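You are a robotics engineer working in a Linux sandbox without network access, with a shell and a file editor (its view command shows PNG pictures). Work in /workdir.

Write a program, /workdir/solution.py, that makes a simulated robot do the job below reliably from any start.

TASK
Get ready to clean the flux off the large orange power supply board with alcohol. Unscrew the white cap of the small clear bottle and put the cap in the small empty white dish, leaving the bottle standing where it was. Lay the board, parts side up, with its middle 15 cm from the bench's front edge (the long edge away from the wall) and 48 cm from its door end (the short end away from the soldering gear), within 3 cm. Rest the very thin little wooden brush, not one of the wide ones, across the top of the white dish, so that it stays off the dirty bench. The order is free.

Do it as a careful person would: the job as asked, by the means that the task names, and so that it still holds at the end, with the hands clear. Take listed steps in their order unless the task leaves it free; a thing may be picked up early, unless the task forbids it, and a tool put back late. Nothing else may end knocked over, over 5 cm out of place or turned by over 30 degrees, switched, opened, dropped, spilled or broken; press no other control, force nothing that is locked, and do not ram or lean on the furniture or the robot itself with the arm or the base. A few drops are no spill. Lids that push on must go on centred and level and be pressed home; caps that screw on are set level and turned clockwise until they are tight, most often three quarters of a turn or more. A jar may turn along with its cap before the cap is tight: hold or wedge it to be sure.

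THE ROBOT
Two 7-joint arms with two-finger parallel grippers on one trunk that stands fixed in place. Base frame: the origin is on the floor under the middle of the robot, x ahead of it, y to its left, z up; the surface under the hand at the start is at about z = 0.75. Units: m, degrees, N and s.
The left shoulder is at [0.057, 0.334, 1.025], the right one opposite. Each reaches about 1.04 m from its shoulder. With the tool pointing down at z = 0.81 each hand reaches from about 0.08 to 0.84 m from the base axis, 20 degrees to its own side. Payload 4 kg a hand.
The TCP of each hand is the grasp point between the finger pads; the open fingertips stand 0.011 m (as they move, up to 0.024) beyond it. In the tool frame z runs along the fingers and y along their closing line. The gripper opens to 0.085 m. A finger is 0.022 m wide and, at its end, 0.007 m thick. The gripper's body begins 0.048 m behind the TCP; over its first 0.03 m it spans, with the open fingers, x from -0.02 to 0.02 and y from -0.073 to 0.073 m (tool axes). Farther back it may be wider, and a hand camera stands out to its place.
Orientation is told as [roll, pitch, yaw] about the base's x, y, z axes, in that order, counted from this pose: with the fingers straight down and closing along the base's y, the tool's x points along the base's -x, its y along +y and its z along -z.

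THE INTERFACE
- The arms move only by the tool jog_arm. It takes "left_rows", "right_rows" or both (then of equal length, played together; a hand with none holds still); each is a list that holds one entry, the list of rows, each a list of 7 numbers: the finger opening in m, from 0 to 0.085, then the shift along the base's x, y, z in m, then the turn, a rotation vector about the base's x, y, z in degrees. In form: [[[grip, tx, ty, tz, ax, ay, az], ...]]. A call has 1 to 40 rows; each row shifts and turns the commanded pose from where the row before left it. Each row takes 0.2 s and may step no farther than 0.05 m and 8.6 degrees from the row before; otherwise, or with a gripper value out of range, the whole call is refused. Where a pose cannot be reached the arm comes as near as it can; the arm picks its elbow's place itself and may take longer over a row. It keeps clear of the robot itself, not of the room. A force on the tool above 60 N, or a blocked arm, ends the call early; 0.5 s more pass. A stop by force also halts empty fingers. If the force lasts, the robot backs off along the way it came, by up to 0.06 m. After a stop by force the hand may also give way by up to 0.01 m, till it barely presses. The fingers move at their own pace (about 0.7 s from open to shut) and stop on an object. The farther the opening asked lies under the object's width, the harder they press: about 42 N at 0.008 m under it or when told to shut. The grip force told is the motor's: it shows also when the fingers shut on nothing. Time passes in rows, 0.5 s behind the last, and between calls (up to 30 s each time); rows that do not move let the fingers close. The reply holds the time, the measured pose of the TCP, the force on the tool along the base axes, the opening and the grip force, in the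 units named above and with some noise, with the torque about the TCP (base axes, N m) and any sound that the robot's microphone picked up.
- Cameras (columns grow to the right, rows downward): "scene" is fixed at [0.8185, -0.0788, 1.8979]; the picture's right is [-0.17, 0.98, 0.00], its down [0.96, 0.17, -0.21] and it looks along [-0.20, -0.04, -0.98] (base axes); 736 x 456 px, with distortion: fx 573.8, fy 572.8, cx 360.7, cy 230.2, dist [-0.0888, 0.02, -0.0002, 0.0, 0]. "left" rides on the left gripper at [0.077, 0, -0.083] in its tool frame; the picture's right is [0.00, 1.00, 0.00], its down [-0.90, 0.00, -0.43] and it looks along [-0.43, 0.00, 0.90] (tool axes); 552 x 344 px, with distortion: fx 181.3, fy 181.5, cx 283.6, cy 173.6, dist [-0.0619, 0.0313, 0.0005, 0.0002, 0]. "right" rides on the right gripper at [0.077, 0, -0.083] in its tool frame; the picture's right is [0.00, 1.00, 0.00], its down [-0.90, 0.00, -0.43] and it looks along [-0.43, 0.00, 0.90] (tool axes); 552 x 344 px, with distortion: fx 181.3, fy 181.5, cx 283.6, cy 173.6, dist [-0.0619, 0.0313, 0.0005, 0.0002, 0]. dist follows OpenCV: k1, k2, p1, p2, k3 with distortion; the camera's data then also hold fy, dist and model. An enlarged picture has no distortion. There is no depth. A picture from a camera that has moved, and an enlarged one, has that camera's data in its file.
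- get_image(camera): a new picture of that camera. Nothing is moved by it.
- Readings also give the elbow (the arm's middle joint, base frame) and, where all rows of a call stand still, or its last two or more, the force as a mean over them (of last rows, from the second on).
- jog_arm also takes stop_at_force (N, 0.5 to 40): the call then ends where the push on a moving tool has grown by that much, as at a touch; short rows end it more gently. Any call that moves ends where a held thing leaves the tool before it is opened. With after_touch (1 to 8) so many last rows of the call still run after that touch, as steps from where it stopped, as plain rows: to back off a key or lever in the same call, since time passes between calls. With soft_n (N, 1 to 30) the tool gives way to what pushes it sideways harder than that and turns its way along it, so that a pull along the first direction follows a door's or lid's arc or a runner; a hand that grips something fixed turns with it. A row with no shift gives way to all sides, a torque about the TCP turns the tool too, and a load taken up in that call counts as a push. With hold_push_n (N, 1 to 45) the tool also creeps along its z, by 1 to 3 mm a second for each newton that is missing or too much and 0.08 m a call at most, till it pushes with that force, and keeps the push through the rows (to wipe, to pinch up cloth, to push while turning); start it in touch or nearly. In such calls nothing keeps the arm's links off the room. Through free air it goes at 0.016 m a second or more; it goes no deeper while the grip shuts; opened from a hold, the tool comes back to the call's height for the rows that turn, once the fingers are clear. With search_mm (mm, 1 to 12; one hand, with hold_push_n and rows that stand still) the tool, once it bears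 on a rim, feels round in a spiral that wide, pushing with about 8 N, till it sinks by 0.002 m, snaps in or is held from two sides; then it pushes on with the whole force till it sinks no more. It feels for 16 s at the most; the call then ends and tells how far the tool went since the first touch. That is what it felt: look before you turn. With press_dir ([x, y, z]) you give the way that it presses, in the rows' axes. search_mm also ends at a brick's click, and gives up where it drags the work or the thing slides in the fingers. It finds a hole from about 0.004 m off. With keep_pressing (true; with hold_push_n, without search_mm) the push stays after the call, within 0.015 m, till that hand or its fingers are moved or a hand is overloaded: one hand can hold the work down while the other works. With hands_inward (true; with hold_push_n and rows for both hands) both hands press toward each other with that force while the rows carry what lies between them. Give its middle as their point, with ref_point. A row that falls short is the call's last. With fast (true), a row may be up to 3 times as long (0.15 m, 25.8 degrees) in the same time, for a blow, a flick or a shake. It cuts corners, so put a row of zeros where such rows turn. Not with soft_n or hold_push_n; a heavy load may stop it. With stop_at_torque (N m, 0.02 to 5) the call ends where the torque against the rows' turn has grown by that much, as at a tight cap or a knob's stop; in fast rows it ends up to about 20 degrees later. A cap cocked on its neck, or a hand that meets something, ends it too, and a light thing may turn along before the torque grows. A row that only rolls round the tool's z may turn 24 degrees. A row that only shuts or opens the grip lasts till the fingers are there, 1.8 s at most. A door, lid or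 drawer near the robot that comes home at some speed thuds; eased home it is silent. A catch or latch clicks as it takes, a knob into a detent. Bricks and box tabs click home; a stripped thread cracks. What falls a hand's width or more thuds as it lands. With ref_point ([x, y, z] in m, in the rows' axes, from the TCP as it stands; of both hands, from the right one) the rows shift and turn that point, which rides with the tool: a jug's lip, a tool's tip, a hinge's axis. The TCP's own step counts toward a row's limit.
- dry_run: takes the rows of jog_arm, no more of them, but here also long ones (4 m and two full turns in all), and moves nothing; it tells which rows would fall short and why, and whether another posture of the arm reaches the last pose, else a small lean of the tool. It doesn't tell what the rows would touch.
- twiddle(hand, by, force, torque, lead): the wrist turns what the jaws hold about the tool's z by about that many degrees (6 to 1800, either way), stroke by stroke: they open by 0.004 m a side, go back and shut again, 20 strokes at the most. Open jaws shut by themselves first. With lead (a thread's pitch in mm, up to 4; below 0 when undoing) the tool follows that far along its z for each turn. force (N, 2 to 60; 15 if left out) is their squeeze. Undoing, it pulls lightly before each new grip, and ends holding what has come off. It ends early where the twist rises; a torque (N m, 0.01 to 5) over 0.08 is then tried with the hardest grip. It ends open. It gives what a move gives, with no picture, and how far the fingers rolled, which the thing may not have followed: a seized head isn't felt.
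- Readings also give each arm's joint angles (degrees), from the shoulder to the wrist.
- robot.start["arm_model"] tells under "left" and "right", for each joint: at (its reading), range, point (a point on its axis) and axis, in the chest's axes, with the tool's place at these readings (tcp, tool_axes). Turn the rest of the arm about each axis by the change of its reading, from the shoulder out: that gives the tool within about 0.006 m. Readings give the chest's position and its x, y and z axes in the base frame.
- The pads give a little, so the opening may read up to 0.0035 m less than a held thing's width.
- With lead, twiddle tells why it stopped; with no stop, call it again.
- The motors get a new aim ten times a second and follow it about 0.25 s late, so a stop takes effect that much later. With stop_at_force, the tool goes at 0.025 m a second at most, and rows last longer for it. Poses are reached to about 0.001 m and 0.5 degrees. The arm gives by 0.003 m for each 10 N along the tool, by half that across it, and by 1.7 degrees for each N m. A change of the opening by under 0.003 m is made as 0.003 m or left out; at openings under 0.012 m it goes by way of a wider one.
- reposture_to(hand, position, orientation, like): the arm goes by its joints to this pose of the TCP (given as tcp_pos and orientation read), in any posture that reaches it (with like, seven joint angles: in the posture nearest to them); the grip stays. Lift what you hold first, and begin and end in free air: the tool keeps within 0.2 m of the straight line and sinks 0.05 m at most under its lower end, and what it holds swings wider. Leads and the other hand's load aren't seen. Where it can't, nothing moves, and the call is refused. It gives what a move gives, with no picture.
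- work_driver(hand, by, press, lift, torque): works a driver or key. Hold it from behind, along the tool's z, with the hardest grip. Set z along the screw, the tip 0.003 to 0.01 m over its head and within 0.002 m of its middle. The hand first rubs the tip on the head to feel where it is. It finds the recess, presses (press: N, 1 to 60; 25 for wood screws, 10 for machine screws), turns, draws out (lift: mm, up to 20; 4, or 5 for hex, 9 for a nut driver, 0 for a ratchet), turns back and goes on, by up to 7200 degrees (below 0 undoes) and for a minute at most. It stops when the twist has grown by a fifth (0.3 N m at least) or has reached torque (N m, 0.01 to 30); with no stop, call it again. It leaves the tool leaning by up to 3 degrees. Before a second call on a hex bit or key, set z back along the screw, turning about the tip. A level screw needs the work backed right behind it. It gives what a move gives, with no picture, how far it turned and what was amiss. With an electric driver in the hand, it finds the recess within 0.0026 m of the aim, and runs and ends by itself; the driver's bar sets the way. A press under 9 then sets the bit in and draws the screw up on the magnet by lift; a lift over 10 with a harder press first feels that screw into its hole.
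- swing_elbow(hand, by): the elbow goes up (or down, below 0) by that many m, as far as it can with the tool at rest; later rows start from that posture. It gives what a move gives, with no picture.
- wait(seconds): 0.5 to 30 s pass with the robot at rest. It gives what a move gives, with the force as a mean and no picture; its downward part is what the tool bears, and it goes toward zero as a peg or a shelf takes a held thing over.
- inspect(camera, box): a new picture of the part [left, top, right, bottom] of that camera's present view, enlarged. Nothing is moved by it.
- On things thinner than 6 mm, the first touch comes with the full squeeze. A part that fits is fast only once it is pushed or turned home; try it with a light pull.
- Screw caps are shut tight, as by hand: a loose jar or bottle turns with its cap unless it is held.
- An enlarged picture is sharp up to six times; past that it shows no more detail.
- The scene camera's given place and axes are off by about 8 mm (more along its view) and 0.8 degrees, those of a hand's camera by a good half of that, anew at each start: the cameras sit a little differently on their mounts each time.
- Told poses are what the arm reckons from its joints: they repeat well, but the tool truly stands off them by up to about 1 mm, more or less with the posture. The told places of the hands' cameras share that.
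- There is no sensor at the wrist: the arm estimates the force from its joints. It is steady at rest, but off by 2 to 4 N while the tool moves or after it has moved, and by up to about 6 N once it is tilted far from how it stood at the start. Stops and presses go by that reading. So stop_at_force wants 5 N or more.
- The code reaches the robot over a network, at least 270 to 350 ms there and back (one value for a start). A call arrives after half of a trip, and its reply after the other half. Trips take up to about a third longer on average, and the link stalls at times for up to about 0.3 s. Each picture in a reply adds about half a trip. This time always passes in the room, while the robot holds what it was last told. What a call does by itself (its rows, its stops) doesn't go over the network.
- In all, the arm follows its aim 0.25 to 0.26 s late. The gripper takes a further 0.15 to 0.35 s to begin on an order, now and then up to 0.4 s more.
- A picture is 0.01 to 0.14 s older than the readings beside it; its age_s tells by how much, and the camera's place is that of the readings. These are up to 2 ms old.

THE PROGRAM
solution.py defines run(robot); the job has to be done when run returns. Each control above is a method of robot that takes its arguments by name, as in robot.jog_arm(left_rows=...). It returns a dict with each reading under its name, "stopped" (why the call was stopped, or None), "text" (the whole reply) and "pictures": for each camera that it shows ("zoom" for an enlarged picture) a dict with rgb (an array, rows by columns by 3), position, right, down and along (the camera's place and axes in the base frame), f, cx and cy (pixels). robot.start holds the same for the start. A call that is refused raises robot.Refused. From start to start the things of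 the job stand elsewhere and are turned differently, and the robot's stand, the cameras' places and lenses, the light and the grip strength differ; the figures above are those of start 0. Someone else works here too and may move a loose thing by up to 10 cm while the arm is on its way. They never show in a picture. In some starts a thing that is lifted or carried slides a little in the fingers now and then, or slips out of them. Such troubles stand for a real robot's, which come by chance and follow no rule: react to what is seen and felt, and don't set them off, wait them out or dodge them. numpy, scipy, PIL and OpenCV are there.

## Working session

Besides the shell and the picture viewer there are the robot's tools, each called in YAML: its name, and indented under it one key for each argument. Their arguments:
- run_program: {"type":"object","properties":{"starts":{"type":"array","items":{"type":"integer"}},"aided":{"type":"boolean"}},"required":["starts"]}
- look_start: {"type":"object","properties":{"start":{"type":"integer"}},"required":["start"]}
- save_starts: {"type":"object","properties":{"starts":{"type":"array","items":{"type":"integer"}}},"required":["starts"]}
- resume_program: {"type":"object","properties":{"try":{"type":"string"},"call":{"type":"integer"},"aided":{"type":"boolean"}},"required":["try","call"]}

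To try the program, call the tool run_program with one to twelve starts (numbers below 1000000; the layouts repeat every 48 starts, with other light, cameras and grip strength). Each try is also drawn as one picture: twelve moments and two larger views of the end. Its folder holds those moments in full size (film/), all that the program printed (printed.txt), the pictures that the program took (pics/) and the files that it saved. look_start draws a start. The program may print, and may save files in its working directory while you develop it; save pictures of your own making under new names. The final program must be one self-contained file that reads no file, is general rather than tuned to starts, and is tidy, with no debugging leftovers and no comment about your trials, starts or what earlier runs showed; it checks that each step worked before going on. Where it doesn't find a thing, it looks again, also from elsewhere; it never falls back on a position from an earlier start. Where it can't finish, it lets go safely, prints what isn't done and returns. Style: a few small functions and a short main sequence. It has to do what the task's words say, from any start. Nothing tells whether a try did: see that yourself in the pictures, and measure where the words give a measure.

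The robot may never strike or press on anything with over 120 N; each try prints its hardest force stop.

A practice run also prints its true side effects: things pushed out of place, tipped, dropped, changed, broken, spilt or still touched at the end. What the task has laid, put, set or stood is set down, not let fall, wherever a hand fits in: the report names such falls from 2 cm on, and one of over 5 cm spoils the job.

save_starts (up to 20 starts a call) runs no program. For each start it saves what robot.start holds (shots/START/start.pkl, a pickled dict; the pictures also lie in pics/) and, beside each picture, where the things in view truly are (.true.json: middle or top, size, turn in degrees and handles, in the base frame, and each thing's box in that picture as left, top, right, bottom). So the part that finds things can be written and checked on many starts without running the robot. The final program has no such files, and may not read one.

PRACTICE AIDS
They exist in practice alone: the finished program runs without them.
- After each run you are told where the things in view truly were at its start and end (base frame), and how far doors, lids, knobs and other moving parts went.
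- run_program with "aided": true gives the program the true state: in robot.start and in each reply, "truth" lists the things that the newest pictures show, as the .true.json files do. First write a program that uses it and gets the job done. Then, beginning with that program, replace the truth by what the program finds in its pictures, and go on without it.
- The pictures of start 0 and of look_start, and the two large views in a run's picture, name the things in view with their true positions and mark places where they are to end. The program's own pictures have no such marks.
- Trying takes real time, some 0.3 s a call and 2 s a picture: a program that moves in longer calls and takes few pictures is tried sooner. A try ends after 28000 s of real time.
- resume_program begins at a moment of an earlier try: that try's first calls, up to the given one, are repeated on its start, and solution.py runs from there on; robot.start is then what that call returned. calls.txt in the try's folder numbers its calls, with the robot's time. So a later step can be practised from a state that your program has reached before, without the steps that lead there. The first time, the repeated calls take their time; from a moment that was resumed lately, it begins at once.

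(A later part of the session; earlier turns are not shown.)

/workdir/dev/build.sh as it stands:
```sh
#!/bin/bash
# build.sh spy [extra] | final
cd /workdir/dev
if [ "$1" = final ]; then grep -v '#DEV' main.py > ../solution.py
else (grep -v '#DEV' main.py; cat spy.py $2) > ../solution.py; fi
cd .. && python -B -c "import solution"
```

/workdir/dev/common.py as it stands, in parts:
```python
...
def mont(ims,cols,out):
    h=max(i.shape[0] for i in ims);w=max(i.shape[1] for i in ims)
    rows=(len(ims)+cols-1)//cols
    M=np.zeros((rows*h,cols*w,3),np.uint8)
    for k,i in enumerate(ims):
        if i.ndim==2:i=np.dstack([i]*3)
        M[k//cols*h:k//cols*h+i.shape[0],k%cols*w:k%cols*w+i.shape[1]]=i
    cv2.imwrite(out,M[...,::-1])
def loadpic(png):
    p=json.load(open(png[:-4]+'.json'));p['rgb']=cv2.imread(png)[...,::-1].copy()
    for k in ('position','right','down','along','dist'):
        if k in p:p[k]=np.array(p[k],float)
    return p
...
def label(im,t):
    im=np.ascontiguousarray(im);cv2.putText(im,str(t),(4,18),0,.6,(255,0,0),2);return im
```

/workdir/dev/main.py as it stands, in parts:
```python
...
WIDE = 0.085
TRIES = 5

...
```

View /workdir/dev/m0.png

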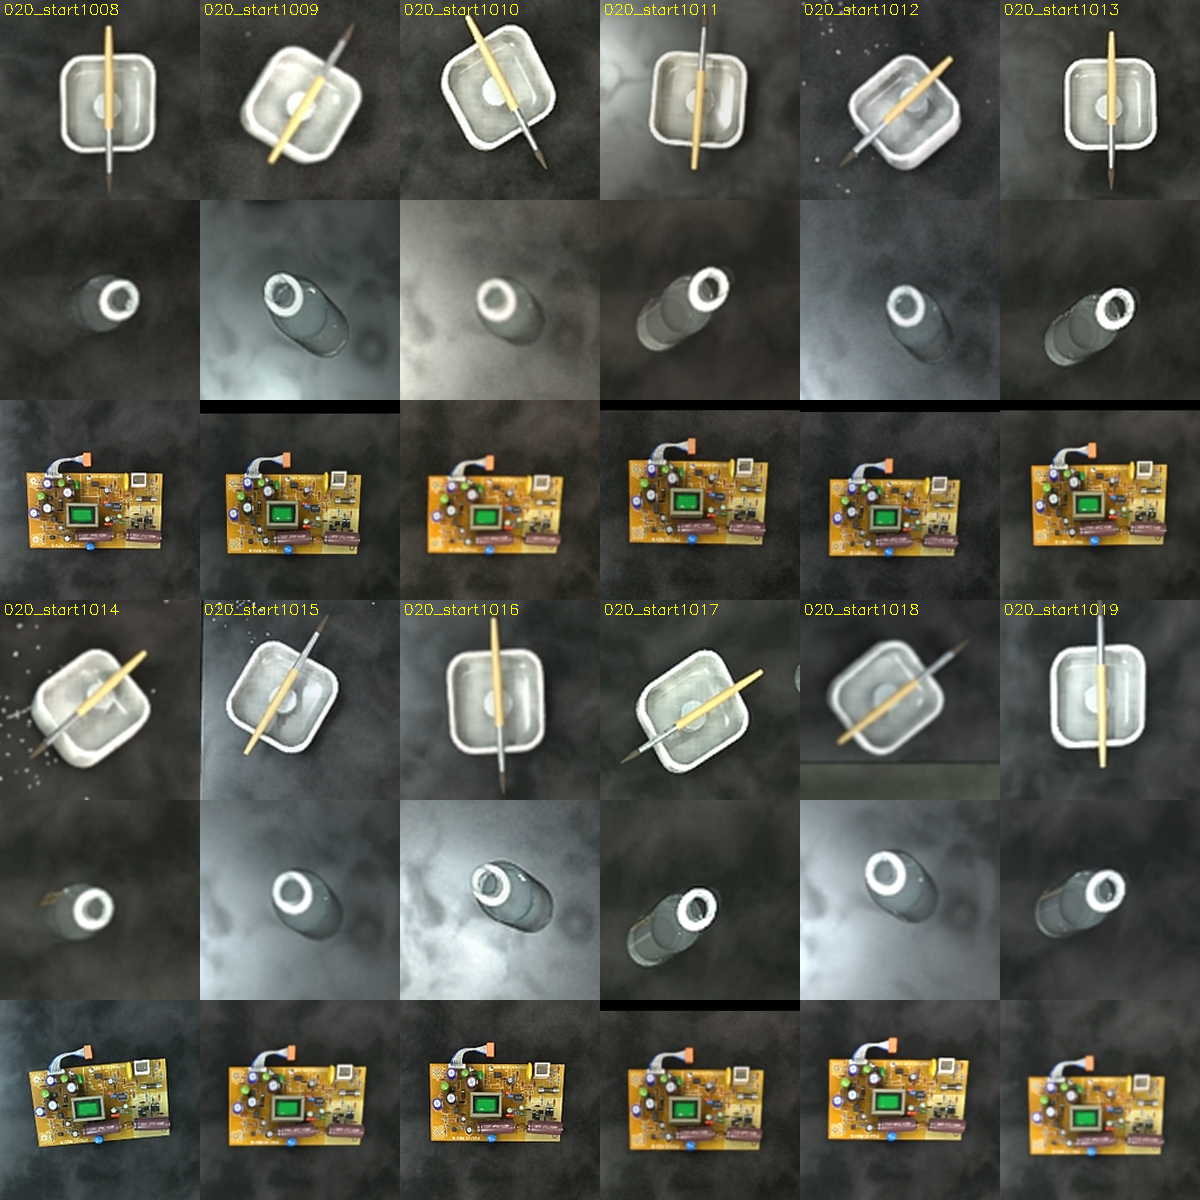

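run_program:
  starts: [1020,1021,1022,1023,1024,1025,1026,1027,1028,1029,1030,1031]

```text
start 1020: the program ran to its end; ended at 363 s after 132 calls; force stops 0; side effects: none; picture: runs/021_start1020/film.png
truly, at the start (base frame, m): small clear bottle middle [0.7, 0.0, 0.78], turned -90.0 degrees; cleaning dish middle [0.843, 0.098, 0.76], turned -63.0 degrees; power supply board middle [0.903, -0.098, 0.761], turned 90.0 degrees; workbench front top [0.67, -0.22, 0.75], turned -90.0 degrees; fine flux brush middle [0.621, -0.077, 0.753], turned 13.0 degrees; lid middle [0.7, 0.0, 0.808], turned -90.0 degrees
truly, at the end (base frame, m): small clear bottle middle [0.699, 0.0, 0.78], turned -92.0 degrees; cleaning dish middle [0.843, 0.098, 0.76], turned -63.0 degrees; power supply board middle [0.701, -0.179, 0.761], turned 90.0 degrees; workbench front top [0.67, -0.22, 0.75], turned -90.0 degrees; fine flux brush middle [0.848, 0.101, 0.773], turned 27.0 degrees; soldering iron middle [0.917, -0.705, 0.789], turned 0.0 degrees; solder reel middle [0.886, -0.778, 0.761], turned 0.0 degrees; iron stand middle [0.929, -0.705, 0.779], turned -90.0 degrees
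truly, parts that move: narrow ribbon cable turns from -12 (shut) to 80 (open) degrees: 2 at the start, 2 to 2 on the way, 2 at the end; volume shaft turns from 0 (shut) to 270 (open) degrees: 0 at the start, 0 to 0 on the way, 0 at the end; wide ribbon cable turns from -12 (shut) to 80 (open) degrees: -0 at the start, -0 to -0 on the way, -0 at the end; tweezers leg turns from 0 (shut) to 4 (open) degrees: -0 at the start, -0 to -0 on the way, -0 at the end
All done.

start 1021: the program ran to its end; ended at 350 s after 131 calls; force stops 0; side effects: none; picture: runs/021_start1021/film.png
truly, at the start (base frame, m): small clear bottle middle [0.65, 0.0, 0.78], turned -90.0 degrees; cleaning dish middle [0.753, 0.242, 0.76], turned -68.0 degrees; power supply board middle [0.829, -0.183, 0.761], turned 90.0 degrees; workbench front top [0.62, -0.22, 0.75], turned -90.0 degrees; fine flux brush middle [0.729, 0.126, 0.753], turned -13.0 degrees; lid middle [0.65, 0.0, 0.808], turned -90.0 degrees
truly, at the end (base frame, m): small clear bottle middle [0.651, 0.0, 0.78], turned -90.0 degrees; cleaning dish middle [0.753, 0.242, 0.76], turned -68.0 degrees; power supply board middle [0.65, -0.18, 0.761], turned 91.0 degrees; workbench front top [0.62, -0.22, 0.75], turned -90.0 degrees; fine flux brush middle [0.76, 0.243, 0.773], turned 23.0 degrees; soldering iron middle [0.867, -0.705, 0.789], turned 0.0 degrees; solder reel middle [0.836, -0.778, 0.761], turned 0.0 degrees; iron stand middle [0.879, -0.705, 0.779], turned -90.0 degrees; player top cover middle [0.937, -0.47, 0.765], turned -95.0 degrees; large cross screwdriver middle [0.874, -0.424, 0.795], turned -178.0 degrees
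truly, parts that move: narrow ribbon cable turns from -12 (shut) to 80 (open) degrees: 2 at the start, 2 to 2 on the way, 2 at the end; wide ribbon cable turns from -12 (shut) to 80 (open) degrees: -0 at the start, -0 to -0 on the way, -0 at the end; volume shaft turns from 0 (shut) to 270 (open) degrees: 0 at the start, 0 to 0 on the way, 0 at the end; tweezers leg turns from 0 (shut) to 4 (open) degrees: -0 at the start, -0 to -0 on the way, -0 at the end; front ribbon cable turns from -12 (shut) to 80 (open) degrees: -0 at the start, -0 to -0 on the way, -0 at the end
All done.

start 1022: the program ran to its end; ended at 351 s after 132 calls; force stops 0; side effects: none; picture: runs/021_start1022/film.png
truly, at the start (base frame, m): small clear bottle middle [0.65, 0.05, 0.78], turned -90.0 degrees; cleaning dish middle [0.72, 0.194, 0.76], turned -121.0 degrees; power supply board middle [0.859, 0.008, 0.761], turned 90.0 degrees; workbench front top [0.62, -0.17, 0.75], turned -90.0 degrees; fine flux brush middle [0.705, 0.09, 0.753], turned 69.0 degrees; lid middle [0.65, 0.05, 0.808], turned -90.0 degrees
truly, at the end (base frame, m): small clear bottle middle [0.65, 0.049, 0.78], turned -91.0 degrees; cleaning dish middle [0.72, 0.194, 0.76], turned -121.0 degrees; power supply board middle [0.652, -0.129, 0.761], turned 90.0 degrees; workbench front top [0.62, -0.17, 0.75], turned -90.0 degrees; fine flux brush middle [0.727, 0.189, 0.773], turned -31.0 degrees; soldering iron middle [0.867, -0.655, 0.789], turned 0.0 degrees; solder reel middle [0.836, -0.728, 0.761], turned 0.0 degrees; iron stand middle [0.879, -0.655, 0.779], turned -90.0 degrees; iron cord middle [0.84, -0.822, 0.755]; brass wool tip cleaner middle [0.94, -0.728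, 0.763], turned -90.0 degrees
truly, parts that move: narrow ribbon cable turns from -12 (shut) to 80 (open) degrees: 2 at the start, 2 to 2 on the way, 2 at the end; wide ribbon cable turns from -12 (shut) to 80 (open) degrees: -0 at the start, -0 to -0 on the way, -0 at the end; volume shaft turns from 0 (shut) to 270 (open) degrees: 0 at the start, 0 to 0 on the way, 0 at the end; tweezers leg turns from 0 (shut) to 4 (open) degrees: -0 at the start, -0 to -0 on the way, -0 at the end; meter dial turns from 0 (shut) to 180 (open) degrees: 90 at the start, 90 to 90 on the way, 90 at the end
All done.

start 1023: the program ran to its end; ended at 402 s after 152 calls; force stops 0; side effects: none; picture: runs/021_start1023/film.png
truly, at the start (base frame, m): small clear bottle middle [0.6, 0.0, 0.78], turned -90.0 degrees; cleaning dish middle [0.647, 0.213, 0.76], turned 23.0 degrees; power supply board middle [0.809, -0.146, 0.761], turned 90.0 degrees; workbench front top [0.57, -0.22, 0.75], turned -90.0 degrees; fine flux brush middle [0.513, 0.182, 0.753], turned 149.0 degrees; lid middle [0.6, 0.0, 0.808], turned -90.0 degrees
truly, at the end (base frame, m): small clear bottle middle [0.6, 0.0, 0.78], turned -90.0 degrees; cleaning dish middle [0.647, 0.213, 0.76], turned 23.0 degrees; power supply board middle [0.602, -0.172, 0.761], turned 91.0 degrees; workbench front top [0.57, -0.22, 0.75], turned -90.0 degrees; fine flux brush middle [0.643, 0.212, 0.773], turned -156.0 degrees; soldering iron middle [0.817, -0.705, 0.789], turned 0.0 degrees; iron stand middle [0.829, -0.705, 0.779], turned -90.0 degrees; solder reel middle [0.786, -0.778, 0.761], turned 0.0 degrees; player top cover middle [0.887, -0.47, 0.765], turned -95.0 degrees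; large cross screwdriver middle [0.824, -0.424, 0.795], turned -178.0 degrees; white vape middle [0.934, -0.502, 0.791], turned -76.0 degrees; brass wool tip cleaner middle [0.89, -0.778, 0.763], turned -90.0 degrees; iron cord middle [0.79, -0.872, 0.755]; player front panel middle [0.872, -0.378, 0.789], turned -5.0 degrees
truly, parts that move: narrow ribbon cable turns from -12 (shut) to 80 (open) degrees: 2 at the start, 2 to 2 on the way, 2 at the end; volume shaft turns from 0 (shut) to 270 (open) degrees: 0 at the start, 0 to 0 on the way, 0 at the end; wide ribbon cable turns from -12 (shut) to 80 (open) degrees: -0 at the start, -0 to -0 on the way, -0 at the end; tweezers leg turns from 0 (shut) to 4 (open) degrees: -0 at the start, -0 to -0 on the way, -0 at the end; meter dial turns from 0 (shut) to 180 (open) degrees: 90 at the start, 90 to 90 on the way, 90 at the end
While resting the brush across the dish: the brush is not where the survey showed it
All done.

start 1024: the program ran to its end; ended at 415 s after 159 calls; force stops 0; side effects: none; picture: runs/021_start1024/film.png
truly, at the start (base frame, m): small clear bottle middle [0.65, 0.0, 0.78], turned -90.0 degrees; cleaning dish middle [0.704, 0.146, 0.76], turned 176.0 degrees; power supply board middle [0.876, -0.097, 0.762], turned 90.0 degrees; workbench front top [0.62, -0.22, 0.75], turned -90.0 degrees; fine flux brush middle [0.575, 0.122, 0.753], turned 78.0 degrees; lid middle [0.65, 0.0, 0.808], turned -90.0 degrees
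truly, at the end (base frame, m): small clear bottle middle [0.65, 0.0, 0.78], turned -90.0 degrees; cleaning dish middle [0.704, 0.146, 0.76], turned 176.0 degrees; power supply board middle [0.652, -0.176, 0.761], turned 94.0 degrees; workbench front top [0.62, -0.22, 0.75], turned -90.0 degrees; fine flux brush middle [0.699, 0.145, 0.773], turned 176.0 degrees; soldering iron middle [0.867, -0.705, 0.789], turned 0.0 degrees; solder reel middle [0.836, -0.778, 0.761], turned 0.0 degrees; iron stand middle [0.879, -0.705, 0.779], turned -90.0 degrees; player top cover middle [0.937, -0.47, 0.765], turned -95.0 degrees; large cross screwdriver middle [0.874, -0.424, 0.795], turned -178.0 degrees
truly, parts that move: narrow ribbon cable turns from -12 (shut) to 80 (open) degrees: 2 at the start, 2 to 2 on the way, 2 at the end; volume shaft turns from 0 (shut) to 270 (open) degrees: 0 at the start, 0 to 0 on the way, 0 at the end; wide ribbon cable turns from -12 (shut) to 80 (open) degrees: -0 at the start, -0 to -0 on the way, -0 at the end; tweezers leg turns from 0 (shut) to 4 (open) degrees: -0 at the start, -0 to -0 on the way, -0 at the end; meter dial turns from 0 (shut) to 180 (open) degrees: 90 at the start, 90 to 90 on the way, 90 at the end
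While laying the board in its place: stopped in row 4 (right hand): the held thing left the tool; the commanded pose is now the measured one
All done.

start 1025: the program ran to its end; ended at 611 s after 225 calls; force stops 0; side effects: none; picture: runs/021_start1025/film.png
truly, at the start (base frame, m): small clear bottle middle [0.65, 0.0, 0.78], turned -90.0 degrees; cleaning dish middle [0.882, 0.014, 0.76], turned -42.0 degrees; power supply board middle [0.858, -0.134, 0.761], turned 90.0 degrees; workbench front top [0.62, -0.22, 0.75], turned -90.0 degrees; fine flux brush middle [0.582, 0.164, 0.753], turned 156.0 degrees; lid middle [0.65, 0.0, 0.808], turned -90.0 degrees
truly, at the end (base frame, m): small clear bottle middle [0.651, -0.001, 0.78], turned -90.0 degrees; cleaning dish middle [0.881, 0.013, 0.76], turned -42.0 degrees; power supply board middle [0.65, -0.179, 0.761], turned 90.0 degrees; workbench front top [0.62, -0.22, 0.75], turned -90.0 degrees; fine flux brush middle [0.876, 0.016, 0.773], turned 137.0 degrees; soldering iron middle [0.867, -0.705, 0.789], turned 0.0 degrees; solder reel middle [0.836, -0.778, 0.761], turned 0.0 degrees; iron stand middle [0.879, -0.705, 0.779], turned -90.0 degrees; player top cover middle [0.937, -0.47, 0.765], turned -95.0 degrees; large cross screwdriver middle [0.874, -0.424, 0.795], turned -178.0 degrees
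truly, parts that move: narrow ribbon cable turns from -12 (shut) to 80 (open) degrees: 2 at the start, 2 to 2 on the way, 2 at the end; volume shaft turns from 0 (shut) to 270 (open) degrees: 0 at the start, 0 to 0 on the way, 0 at the end; wide ribbon cable turns from -12 (shut) to 80 (open) degrees: -0 at the start, -0 to -0 on the way, -0 at the end; disc tray slides from 0 (shut) to 90 (open) mm: 0 at the start, 0 to 0 on the way, 0 at the end; tweezers leg turns from 0 (shut) to 4 (open) degrees: -0 at the start, -0 to -0 on the way, -0 at the end
While resting the brush across the dish: stopped in row 8 (left hand): the held thing left the tool; the commanded pose is now the measured one
While resting the brush across the dish: stopped in row 2 (left hand): the held thing left the tool; the commanded pose is now the measured one
While resting the brush across the dish: stopped in row 2 (left hand): the held thing left the tool; the commanded pose is now the measured one
While resting the brush across the dish: the left hand lost its load
All done.

start 1026: the program ran to its end; ended at 363 s after 133 calls; force stops 0; side effects: none; picture: runs/021_start1026/film.png
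truly, at the start (base frame, m): small clear bottle middle [0.65, 0.0, 0.78], turned -90.0 degrees; cleaning dish middle [0.907, 0.121, 0.76], turned -4.0 degrees; power supply board middle [0.84, -0.074, 0.761], turned 90.0 degrees; workbench front top [0.62, -0.22, 0.75], turned -90.0 degrees; fine flux brush middle [0.727, -0.028, 0.753], turned 45.0 degrees; lid middle [0.65, 0.0, 0.808], turned -90.0 degrees
truly, at the end (base frame, m): small clear bottle middle [0.651, -0.001, 0.78], turned -90.0 degrees; cleaning dish middle [0.907, 0.12, 0.76], turned -3.0 degrees; power supply board middle [0.65, -0.179, 0.761], turned 90.0 degrees; workbench front top [0.62, -0.22, 0.75], turned -90.0 degrees; fine flux brush middle [0.912, 0.121, 0.773], turned 2.0 degrees; soldering iron middle [0.867, -0.705, 0.789], turned 0.0 degrees; solder reel middle [0.836, -0.778, 0.761], turned 0.0 degrees; iron stand middle [0.879, -0.705, 0.779], turned -90.0 degrees; player top cover middle [0.937, -0.47, 0.765], turned -95.0 degrees; large cross screwdriver middle [0.874, -0.424, 0.795], turned -178.0 degrees
truly, parts that move: narrow ribbon cable turns from -12 (shut) to 80 (open) degrees: 2 at the start, 2 to 2 on the way, 2 at the end; wide ribbon cable turns from -12 (shut) to 80 (open) degrees: -0 at the start, -0 to -0 on the way, -0 at the end; disc tray slides from 0 (shut) to 90 (open) mm: 0 at the start, 0 to 0 on the way, 0 at the end; volume shaft turns from 0 (shut) to 270 (open) degrees: 0 at the start, 0 to 0 on the way, 0 at the end; tweezers leg turns from 0 (shut) to 4 (open) degrees: -0 at the start, -0 to -0 on the way, -0 at the end; front ribbon cable turns from -12 (shut) to 80 (open) degrees: -0 at the start, -0 to -0 on the way, -0 at the end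; meter dial turns from 0 (shut) to 180 (open) degrees: 90 at the start, 90 to 90 on the way, 90 at the end
All done.

start 1027: the program ran to its end; ended at 361 s after 131 calls; force stops 0; side effects: none; picture: runs/021_start1027/film.png
truly, at the start (base frame, m): small clear bottle middle [0.6, 0.05, 0.78], turned -90.0 degrees; cleaning dish middle [0.711, 0.233, 0.76], turned -12.0 degrees; power supply board middle [0.889, 0.002, 0.761], turned 90.0 degrees; workbench front top [0.57, -0.17, 0.75], turned -90.0 degrees; fine flux brush middle [0.591, 0.108, 0.753], turned -22.0 degrees; lid middle [0.6, 0.05, 0.808], turned -90.0 degrees
truly, at the end (base frame, m): small clear bottle middle [0.6, 0.05, 0.78], turned -90.0 degrees; cleaning dish middle [0.711, 0.233, 0.76], turned -12.0 degrees; power supply board middle [0.602, -0.127, 0.761], turned 90.0 degrees; workbench front top [0.57, -0.17, 0.75], turned -90.0 degrees; fine flux brush middle [0.716, 0.232, 0.773], turned -11.0 degrees; soldering iron middle [0.818, -0.655, 0.789], turned 0.0 degrees; solder reel middle [0.786, -0.728, 0.761], turned 0.0 degrees; iron stand middle [0.829, -0.655, 0.779], turned -90.0 degrees; iron cord middle [0.79, -0.822, 0.755]; brass wool tip cleaner middle [0.89, -0.728, 0.763], turned -90.0 degrees; player top cover middle [0.887, -0.42, 0.765], turned -95.0 degrees; white vape middle [0.935, -0.452, 0.791], turned -76.0 degrees; large cross screwdriver middle [0.824, -0.374, 0.795], turned -178.0 degrees
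truly, parts that move: narrow ribbon cable turns from -12 (shut) to 80 (open) degrees: 2 at the start, 2 to 2 on the way, 2 at the end; wide ribbon cable turns from -12 (shut) to 80 (open) degrees: -0 at the start, -0 to -0 on the way, -0 at the end; volume shaft turns from 0 (shut) to 270 (open) degrees: 0 at the start, 0 to 0 on the way, 0 at the end; tweezers leg turns from 0 (shut) to 4 (open) degrees: -0 at the start, -0 to -0 on the way, -0 at the end; meter dial turns from 0 (shut) to 180 (open) degrees: 90 at the start, 90 to 90 on the way, 90 at the end
All done.

start 1028: the program ran to its end; ended at 359 s after 134 calls; force stops 0; side effects: none; picture: runs/021_start1028/film.png
truly, at the start (base frame, m): small clear bottle middle [0.7, 0.05, 0.78], turned -90.0 degrees; cleaning dish middle [0.634, 0.04, 0.76], turned -78.0 degrees; power supply board middle [0.89, -0.006, 0.761], turned 90.0 degrees; workbench front top [0.67, -0.17, 0.75], turned -90.0 degrees; fine flux brush middle [0.607, 0.129, 0.753], turned 113.0 degrees; lid middle [0.7, 0.05, 0.808], turned -90.0 degrees
truly, at the end (base frame, m): small clear bottle middle [0.701, 0.05, 0.78], turned -90.0 degrees; cleaning dish middle [0.634, 0.04, 0.76], turned -78.0 degrees; power supply board middle [0.703, -0.127, 0.761], turned 90.0 degrees; workbench front top [0.67, -0.17, 0.75], turned -90.0 degrees; fine flux brush middle [0.631, 0.044, 0.773], turned 103.0 degrees; soldering iron middle [0.918, -0.655, 0.789], turned 0.0 degrees; solder reel middle [0.886, -0.728, 0.761], turned 0.0 degrees; iron stand middle [0.929, -0.655, 0.779], turned -90.0 degrees
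truly, parts that move: narrow ribbon cable turns from -12 (shut) to 80 (open) degrees: 2 at the start, 2 to 2 on the way, 2 at the end; wide ribbon cable turns from -12 (shut) to 80 (open) degrees: -0 at the start, -0 to -0 on the way, -0 at the end; volume shaft turns from 0 (shut) to 270 (open) degrees: 0 at the start, 0 to 0 on the way, 0 at the end; tweezers leg turns from 0 (shut) to 4 (open) degrees: -0 at the start, -0 to -0 on the way, -0 at the end
All done.

start 1029: the program ran to its end; ended at 352 s after 133 calls; force stops 0; side effects: none; picture: runs/021_start1029/film.png
truly, at the start (base frame, m): small clear bottle middle [0.65, 0.05, 0.78], turned -90.0 degrees; cleaning dish middle [0.566, 0.053, 0.76], turned 97.0 degrees; power supply board middle [0.887, 0.035, 0.761], turned 90.0 degrees; workbench front top [0.62, -0.17, 0.75], turned -90.0 degrees; fine flux brush middle [0.635, 0.178, 0.753], turned 21.0 degrees; lid middle [0.65, 0.05, 0.808], turned -90.0 degrees
truly, at the end (base frame, m): small clear bottle middle [0.65, 0.05, 0.78], turned -90.0 degrees; cleaning dish middle [0.566, 0.053, 0.76], turned 97.0 degrees; power supply board middle [0.651, -0.128, 0.761], turned 89.0 degrees; workbench front top [0.62, -0.17, 0.75], turned -90.0 degrees; fine flux brush middle [0.574, 0.053, 0.773], turned 7.0 degrees; soldering iron middle [0.867, -0.655, 0.789], turned 0.0 degrees; solder reel middle [0.836, -0.728, 0.761], turned 0.0 degrees; iron stand middle [0.879, -0.655, 0.779], turned -90.0 degrees; iron cord middle [0.84, -0.822, 0.755]; brass wool tip cleaner middle [0.94, -0.728, 0.763], turned -90.0 degrees
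truly, parts that move: narrow ribbon cable turns from -12 (shut) to 80 (open) degrees: 2 at the start, 2 to 2 on the way, 2 at the end; wide ribbon cable turns from -12 (shut) to 80 (open) degrees: -0 at the start, -0 to -0 on the way, -0 at the end; volume shaft turns from 0 (shut) to 270 (open) degrees: 0 at the start, 0 to 0 on the way, 0 at the end; tweezers leg turns from 0 (shut) to 4 (open) degrees: -0 at the start, -0 to -0 on the way, -0 at the end
All done.

start 1030: the program ran to its end; ended at 407 s after 150 calls; force stops 0; side effects: none; picture: runs/021_start1030/film.png
truly, at the start (base frame, m): small clear bottle middle [0.65, 0.1, 0.78], turned -90.0 degrees; cleaning dish middle [0.53, 0.183, 0.76], turned -81.0 degrees; power supply board middle [0.9, 0.071, 0.761], turned 90.0 degrees; workbench front top [0.62, -0.12, 0.75], turned -90.0 degrees; fine flux brush middle [0.618, 0.241, 0.753], turned 70.0 degrees; lid middle [0.65, 0.1, 0.808], turned -90.0 degrees
truly, at the end (base frame, m): small clear bottle middle [0.651, 0.1, 0.78], turned -90.0 degrees; cleaning dish middle [0.53, 0.183, 0.76], turned -81.0 degrees; power supply board middle [0.651, -0.077, 0.761], turned 90.0 degrees; workbench front top [0.62, -0.12, 0.75], turned -90.0 degrees; fine flux brush middle [0.537, 0.183, 0.773], turned 9.0 degrees; soldering iron middle [0.868, -0.605, 0.789], turned 0.0 degrees; solder reel middle [0.836, -0.678, 0.761], turned 0.0 degrees; iron stand middle [0.879, -0.605, 0.779], turned -90.0 degrees; iron cord middle [0.84, -0.772, 0.755]; brass wool tip cleaner middle [0.94, -0.678, 0.763], turned -90.0 degrees; desoldering pump middle [0.62, -0.941, 0.759], turned -90.0 degrees
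truly, parts that move: narrow ribbon cable turns from -12 (shut) to 80 (open) degrees: 2 at the start, 2 to 2 on the way, 2 at the end; tweezers leg turns from 0 (shut) to 4 (open) degrees: -0 at the start, -0 to -0 on the way, -0 at the end; wide ribbon cable turns from -12 (shut) to 80 (open) degrees: -0 at the start, -0 to -0 on the way, -0 at the end; volume shaft turns from 0 (shut) to 270 (open) degrees: 0 at the start, 0 to 0 on the way, 0 at the end; meter dial turns from 0 (shut) to 180 (open) degrees: 90 at the start, 90 to 90 on the way, 90 at the end
While resting the brush across the dish: the brush is not where the survey showed it
All done.

start 1031: the program ran to its end; ended at 358 s after 131 calls; force stops 0; side effects: none; picture: runs/021_start1031/film.png
truly, at the start (base frame, m): small clear bottle middle [0.7, 0.1, 0.78], turned -90.0 degrees; cleaning dish middle [0.944, 0.164, 0.76], turned 128.0 degrees; power supply board middle [0.96, 0.025, 0.762], turned 90.0 degrees; workbench front top [0.67, -0.12, 0.75], turned -90.0 degrees; fine flux brush middle [0.648, 0.192, 0.753], turned 164.0 degrees; lid middle [0.7, 0.1, 0.808], turned -90.0 degrees
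truly, at the end (base frame, m): small clear bottle middle [0.7, 0.1, 0.78], turned -90.0 degrees; cleaning dish middle [0.944, 0.164, 0.76], turned 128.0 degrees; power supply board middle [0.702, -0.075, 0.761], turned 90.0 degrees; workbench front top [0.67, -0.12, 0.75], turned -90.0 degrees; fine flux brush middle [0.938, 0.169, 0.773], turned 139.0 degrees; soldering iron middle [0.917, -0.605, 0.789], turned 0.0 degrees; solder reel middle [0.886, -0.678, 0.761], turned 0.0 degrees; iron stand middle [0.929, -0.605, 0.779], turned -90.0 degrees; iron cord middle [0.89, -0.772, 0.755]; desoldering pump middle [0.67, -0.941, 0.759], turned -90.0 degrees
truly, parts that move: narrow ribbon cable turns from -12 (shut) to 80 (open) degrees: 2 at the start, 2 to 2 on the way, 2 at the end; tweezers leg turns from 0 (shut) to 4 (open) degrees: -0 at the start, -0 to -0 on the way, -0 at the end; wide ribbon cable turns from -12 (shut) to 80 (open) degrees: -0 at the start, -0 to -0 on the way, -0 at the end; meter dial turns from 0 (shut) to 180 (open) degrees: 90 at the start, 90 to 90 on the way, 90 at the end; volume shaft turns from 0 (shut) to 270 (open) degrees: 0 at the start, 0 to 0 on the way, 0 at the end; front ribbon cable turns from -12 (shut) to 80 (open) degrees: -0 at the start, -0 to -0 on the way, -0 at the end
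All done.
```

```bash
cd /workdir/dev && sed -n 72,200p ../runs/021_start1025/calls.txt | awk '{printf "%s:%s:%s ", $1, $2, substr($4,1,3)}'; echo; python - <<'EOF'
import glob
from common import *
Z=sorted(glob.glob('/workdir/runs/021_start1025/pics/*_zoom.png'))
ims=[]
for f in Z:
    p=loadpic(f)
    n=int(f.split('/')[-1][:3])
    if n>95 and p['position'][2]<1.05: ims.append(label(cv2.resize(p['rgb'],None,fx=.6,fy=.6,interpolation=cv2.INTER_AREA),n))
mont(ims,4,'m0.png')
EOF
```

```text
72:208.9:ins 73:211.1:rep 74:211.4:ins 75:211.9:ins 76:217.0:rep 77:229.1:rep 78:229.5:ins 79:232.1:jog 80:232.5:ins 81:236.6:jog 82:238.7:jog 83:243.4:jog 84:245.9:jog 85:247.6:jog 86:249.4:jog 87:251.1:jog 88:252.1:jog 89:254.5:jog 90:256.8:rep 91:260.6:rep 92:261.0:ins 93:263.5:rep 94:263.9:ins 95:267.5:rep 96:272.1:rep 97:272.4:ins 98:274.7:rep 99:275.1:ins 100:280.2:rep 101:292.4:rep 102:292.9:ins 103:295.5:jog 104:295.9:ins 105:299.9:jog 106:301.6:jog 107:306.0:jog 108:307.6:jog 109:309.6:jog 110:311.2:jog 111:312.2:jog 112:315.4:jog 113:318.3:rep 114:322.2:rep 115:322.6:ins 116:325.1:rep 117:325.5:ins 118:329.1:rep 119:333.7:rep 120:334.0:ins 121:336.2:rep 122:336.5:ins 123:341.6:rep 124:354.7:rep 125:355.1:ins 126:357.9:jog 127:358.3:ins 128:362.4:jog 129:364.3:jog 130:368.7:jog 131:370.3:jog 132:372.0:jog 133:373.7:jog 134:374.8:jog 135:377.5:jog 136:379.5:rep 137:383.4:rep 138:383.7:ins 139:386.1:rep 140:386.4:ins 141:390.8:rep 142:395.4:rep 143:395.7:ins 144:398.0:rep 145:398.4:ins 146:403.4:rep 147:415.6:rep 148:416.0:ins 149:418.7:jog 150:419.1:ins 151:423.3:jog 152:425.2:jog 153:429.3:jog 154:431.0:jog 155:432.8:jog 156:434.3:jog 157:435.3:jog 158:437.9:jog 159:440.0:rep 160:443.9:rep 161:444.2:ins 162:446.9:rep 163:447.2:ins 164:450.8:rep 165:455.5:rep 166:455.9:ins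 167:458.1:rep 168:458.5:ins 169:463.6:rep 170:477.4:rep 171:477.7:ins 172:480.6:jog 173:480.9:ins 174:485.0:jog 175:486.8:jog 176:491.9:jog 177:494.4:jog 178:495.9:jog 179:496.2:ins 180:498.0:jog 181:500.0:jog 182:501.7:jog 183:503.5:jog 184:505.2:jog 185:507.1:jog 186:510.1:jog 187:512.5:rep 188:516.3:rep 189:516.7:ins 190:519.3:rep 191:519.7:ins 192:523.3:rep 193:527.9:rep 194:528.3:ins 195:530.5:rep 196:531.0:ins 197:536.0:rep 198:550.2:rep 199:550.5:ins 200:553.1:jog 
```

View /workdir/dev/m0.png

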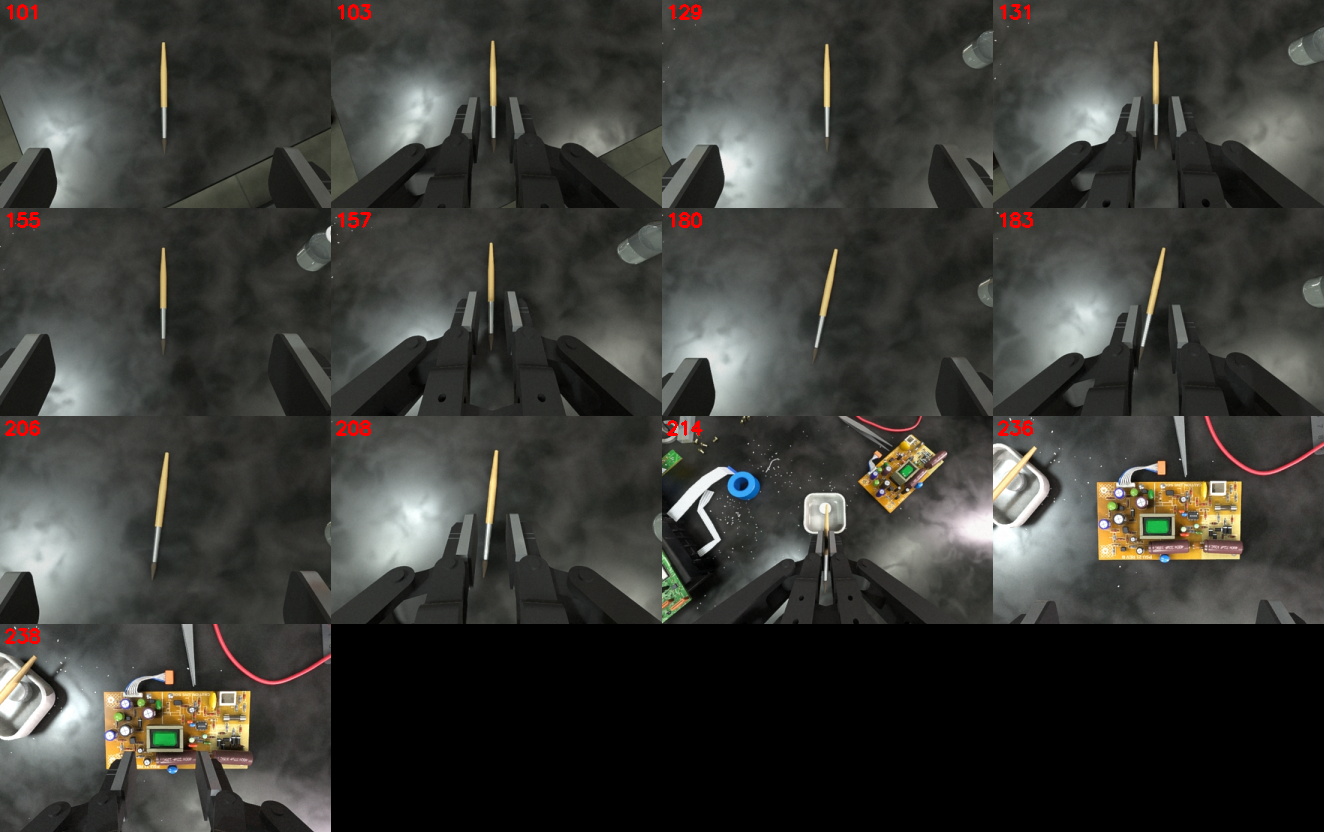

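```bash
cd /workdir/dev && cp ../solution.py solution_021.py && sed -i 's/^TRIES = 5$/TRIES = 9/' main.py && ./build.sh final && diff solution_021.py ../solution.py; md5sum ../solution.py
```

```text
31c31
< TRIES = 5
---
> TRIES = 9
62e2321c7d37585271dc793a4f2435e4  ../solution.py
```

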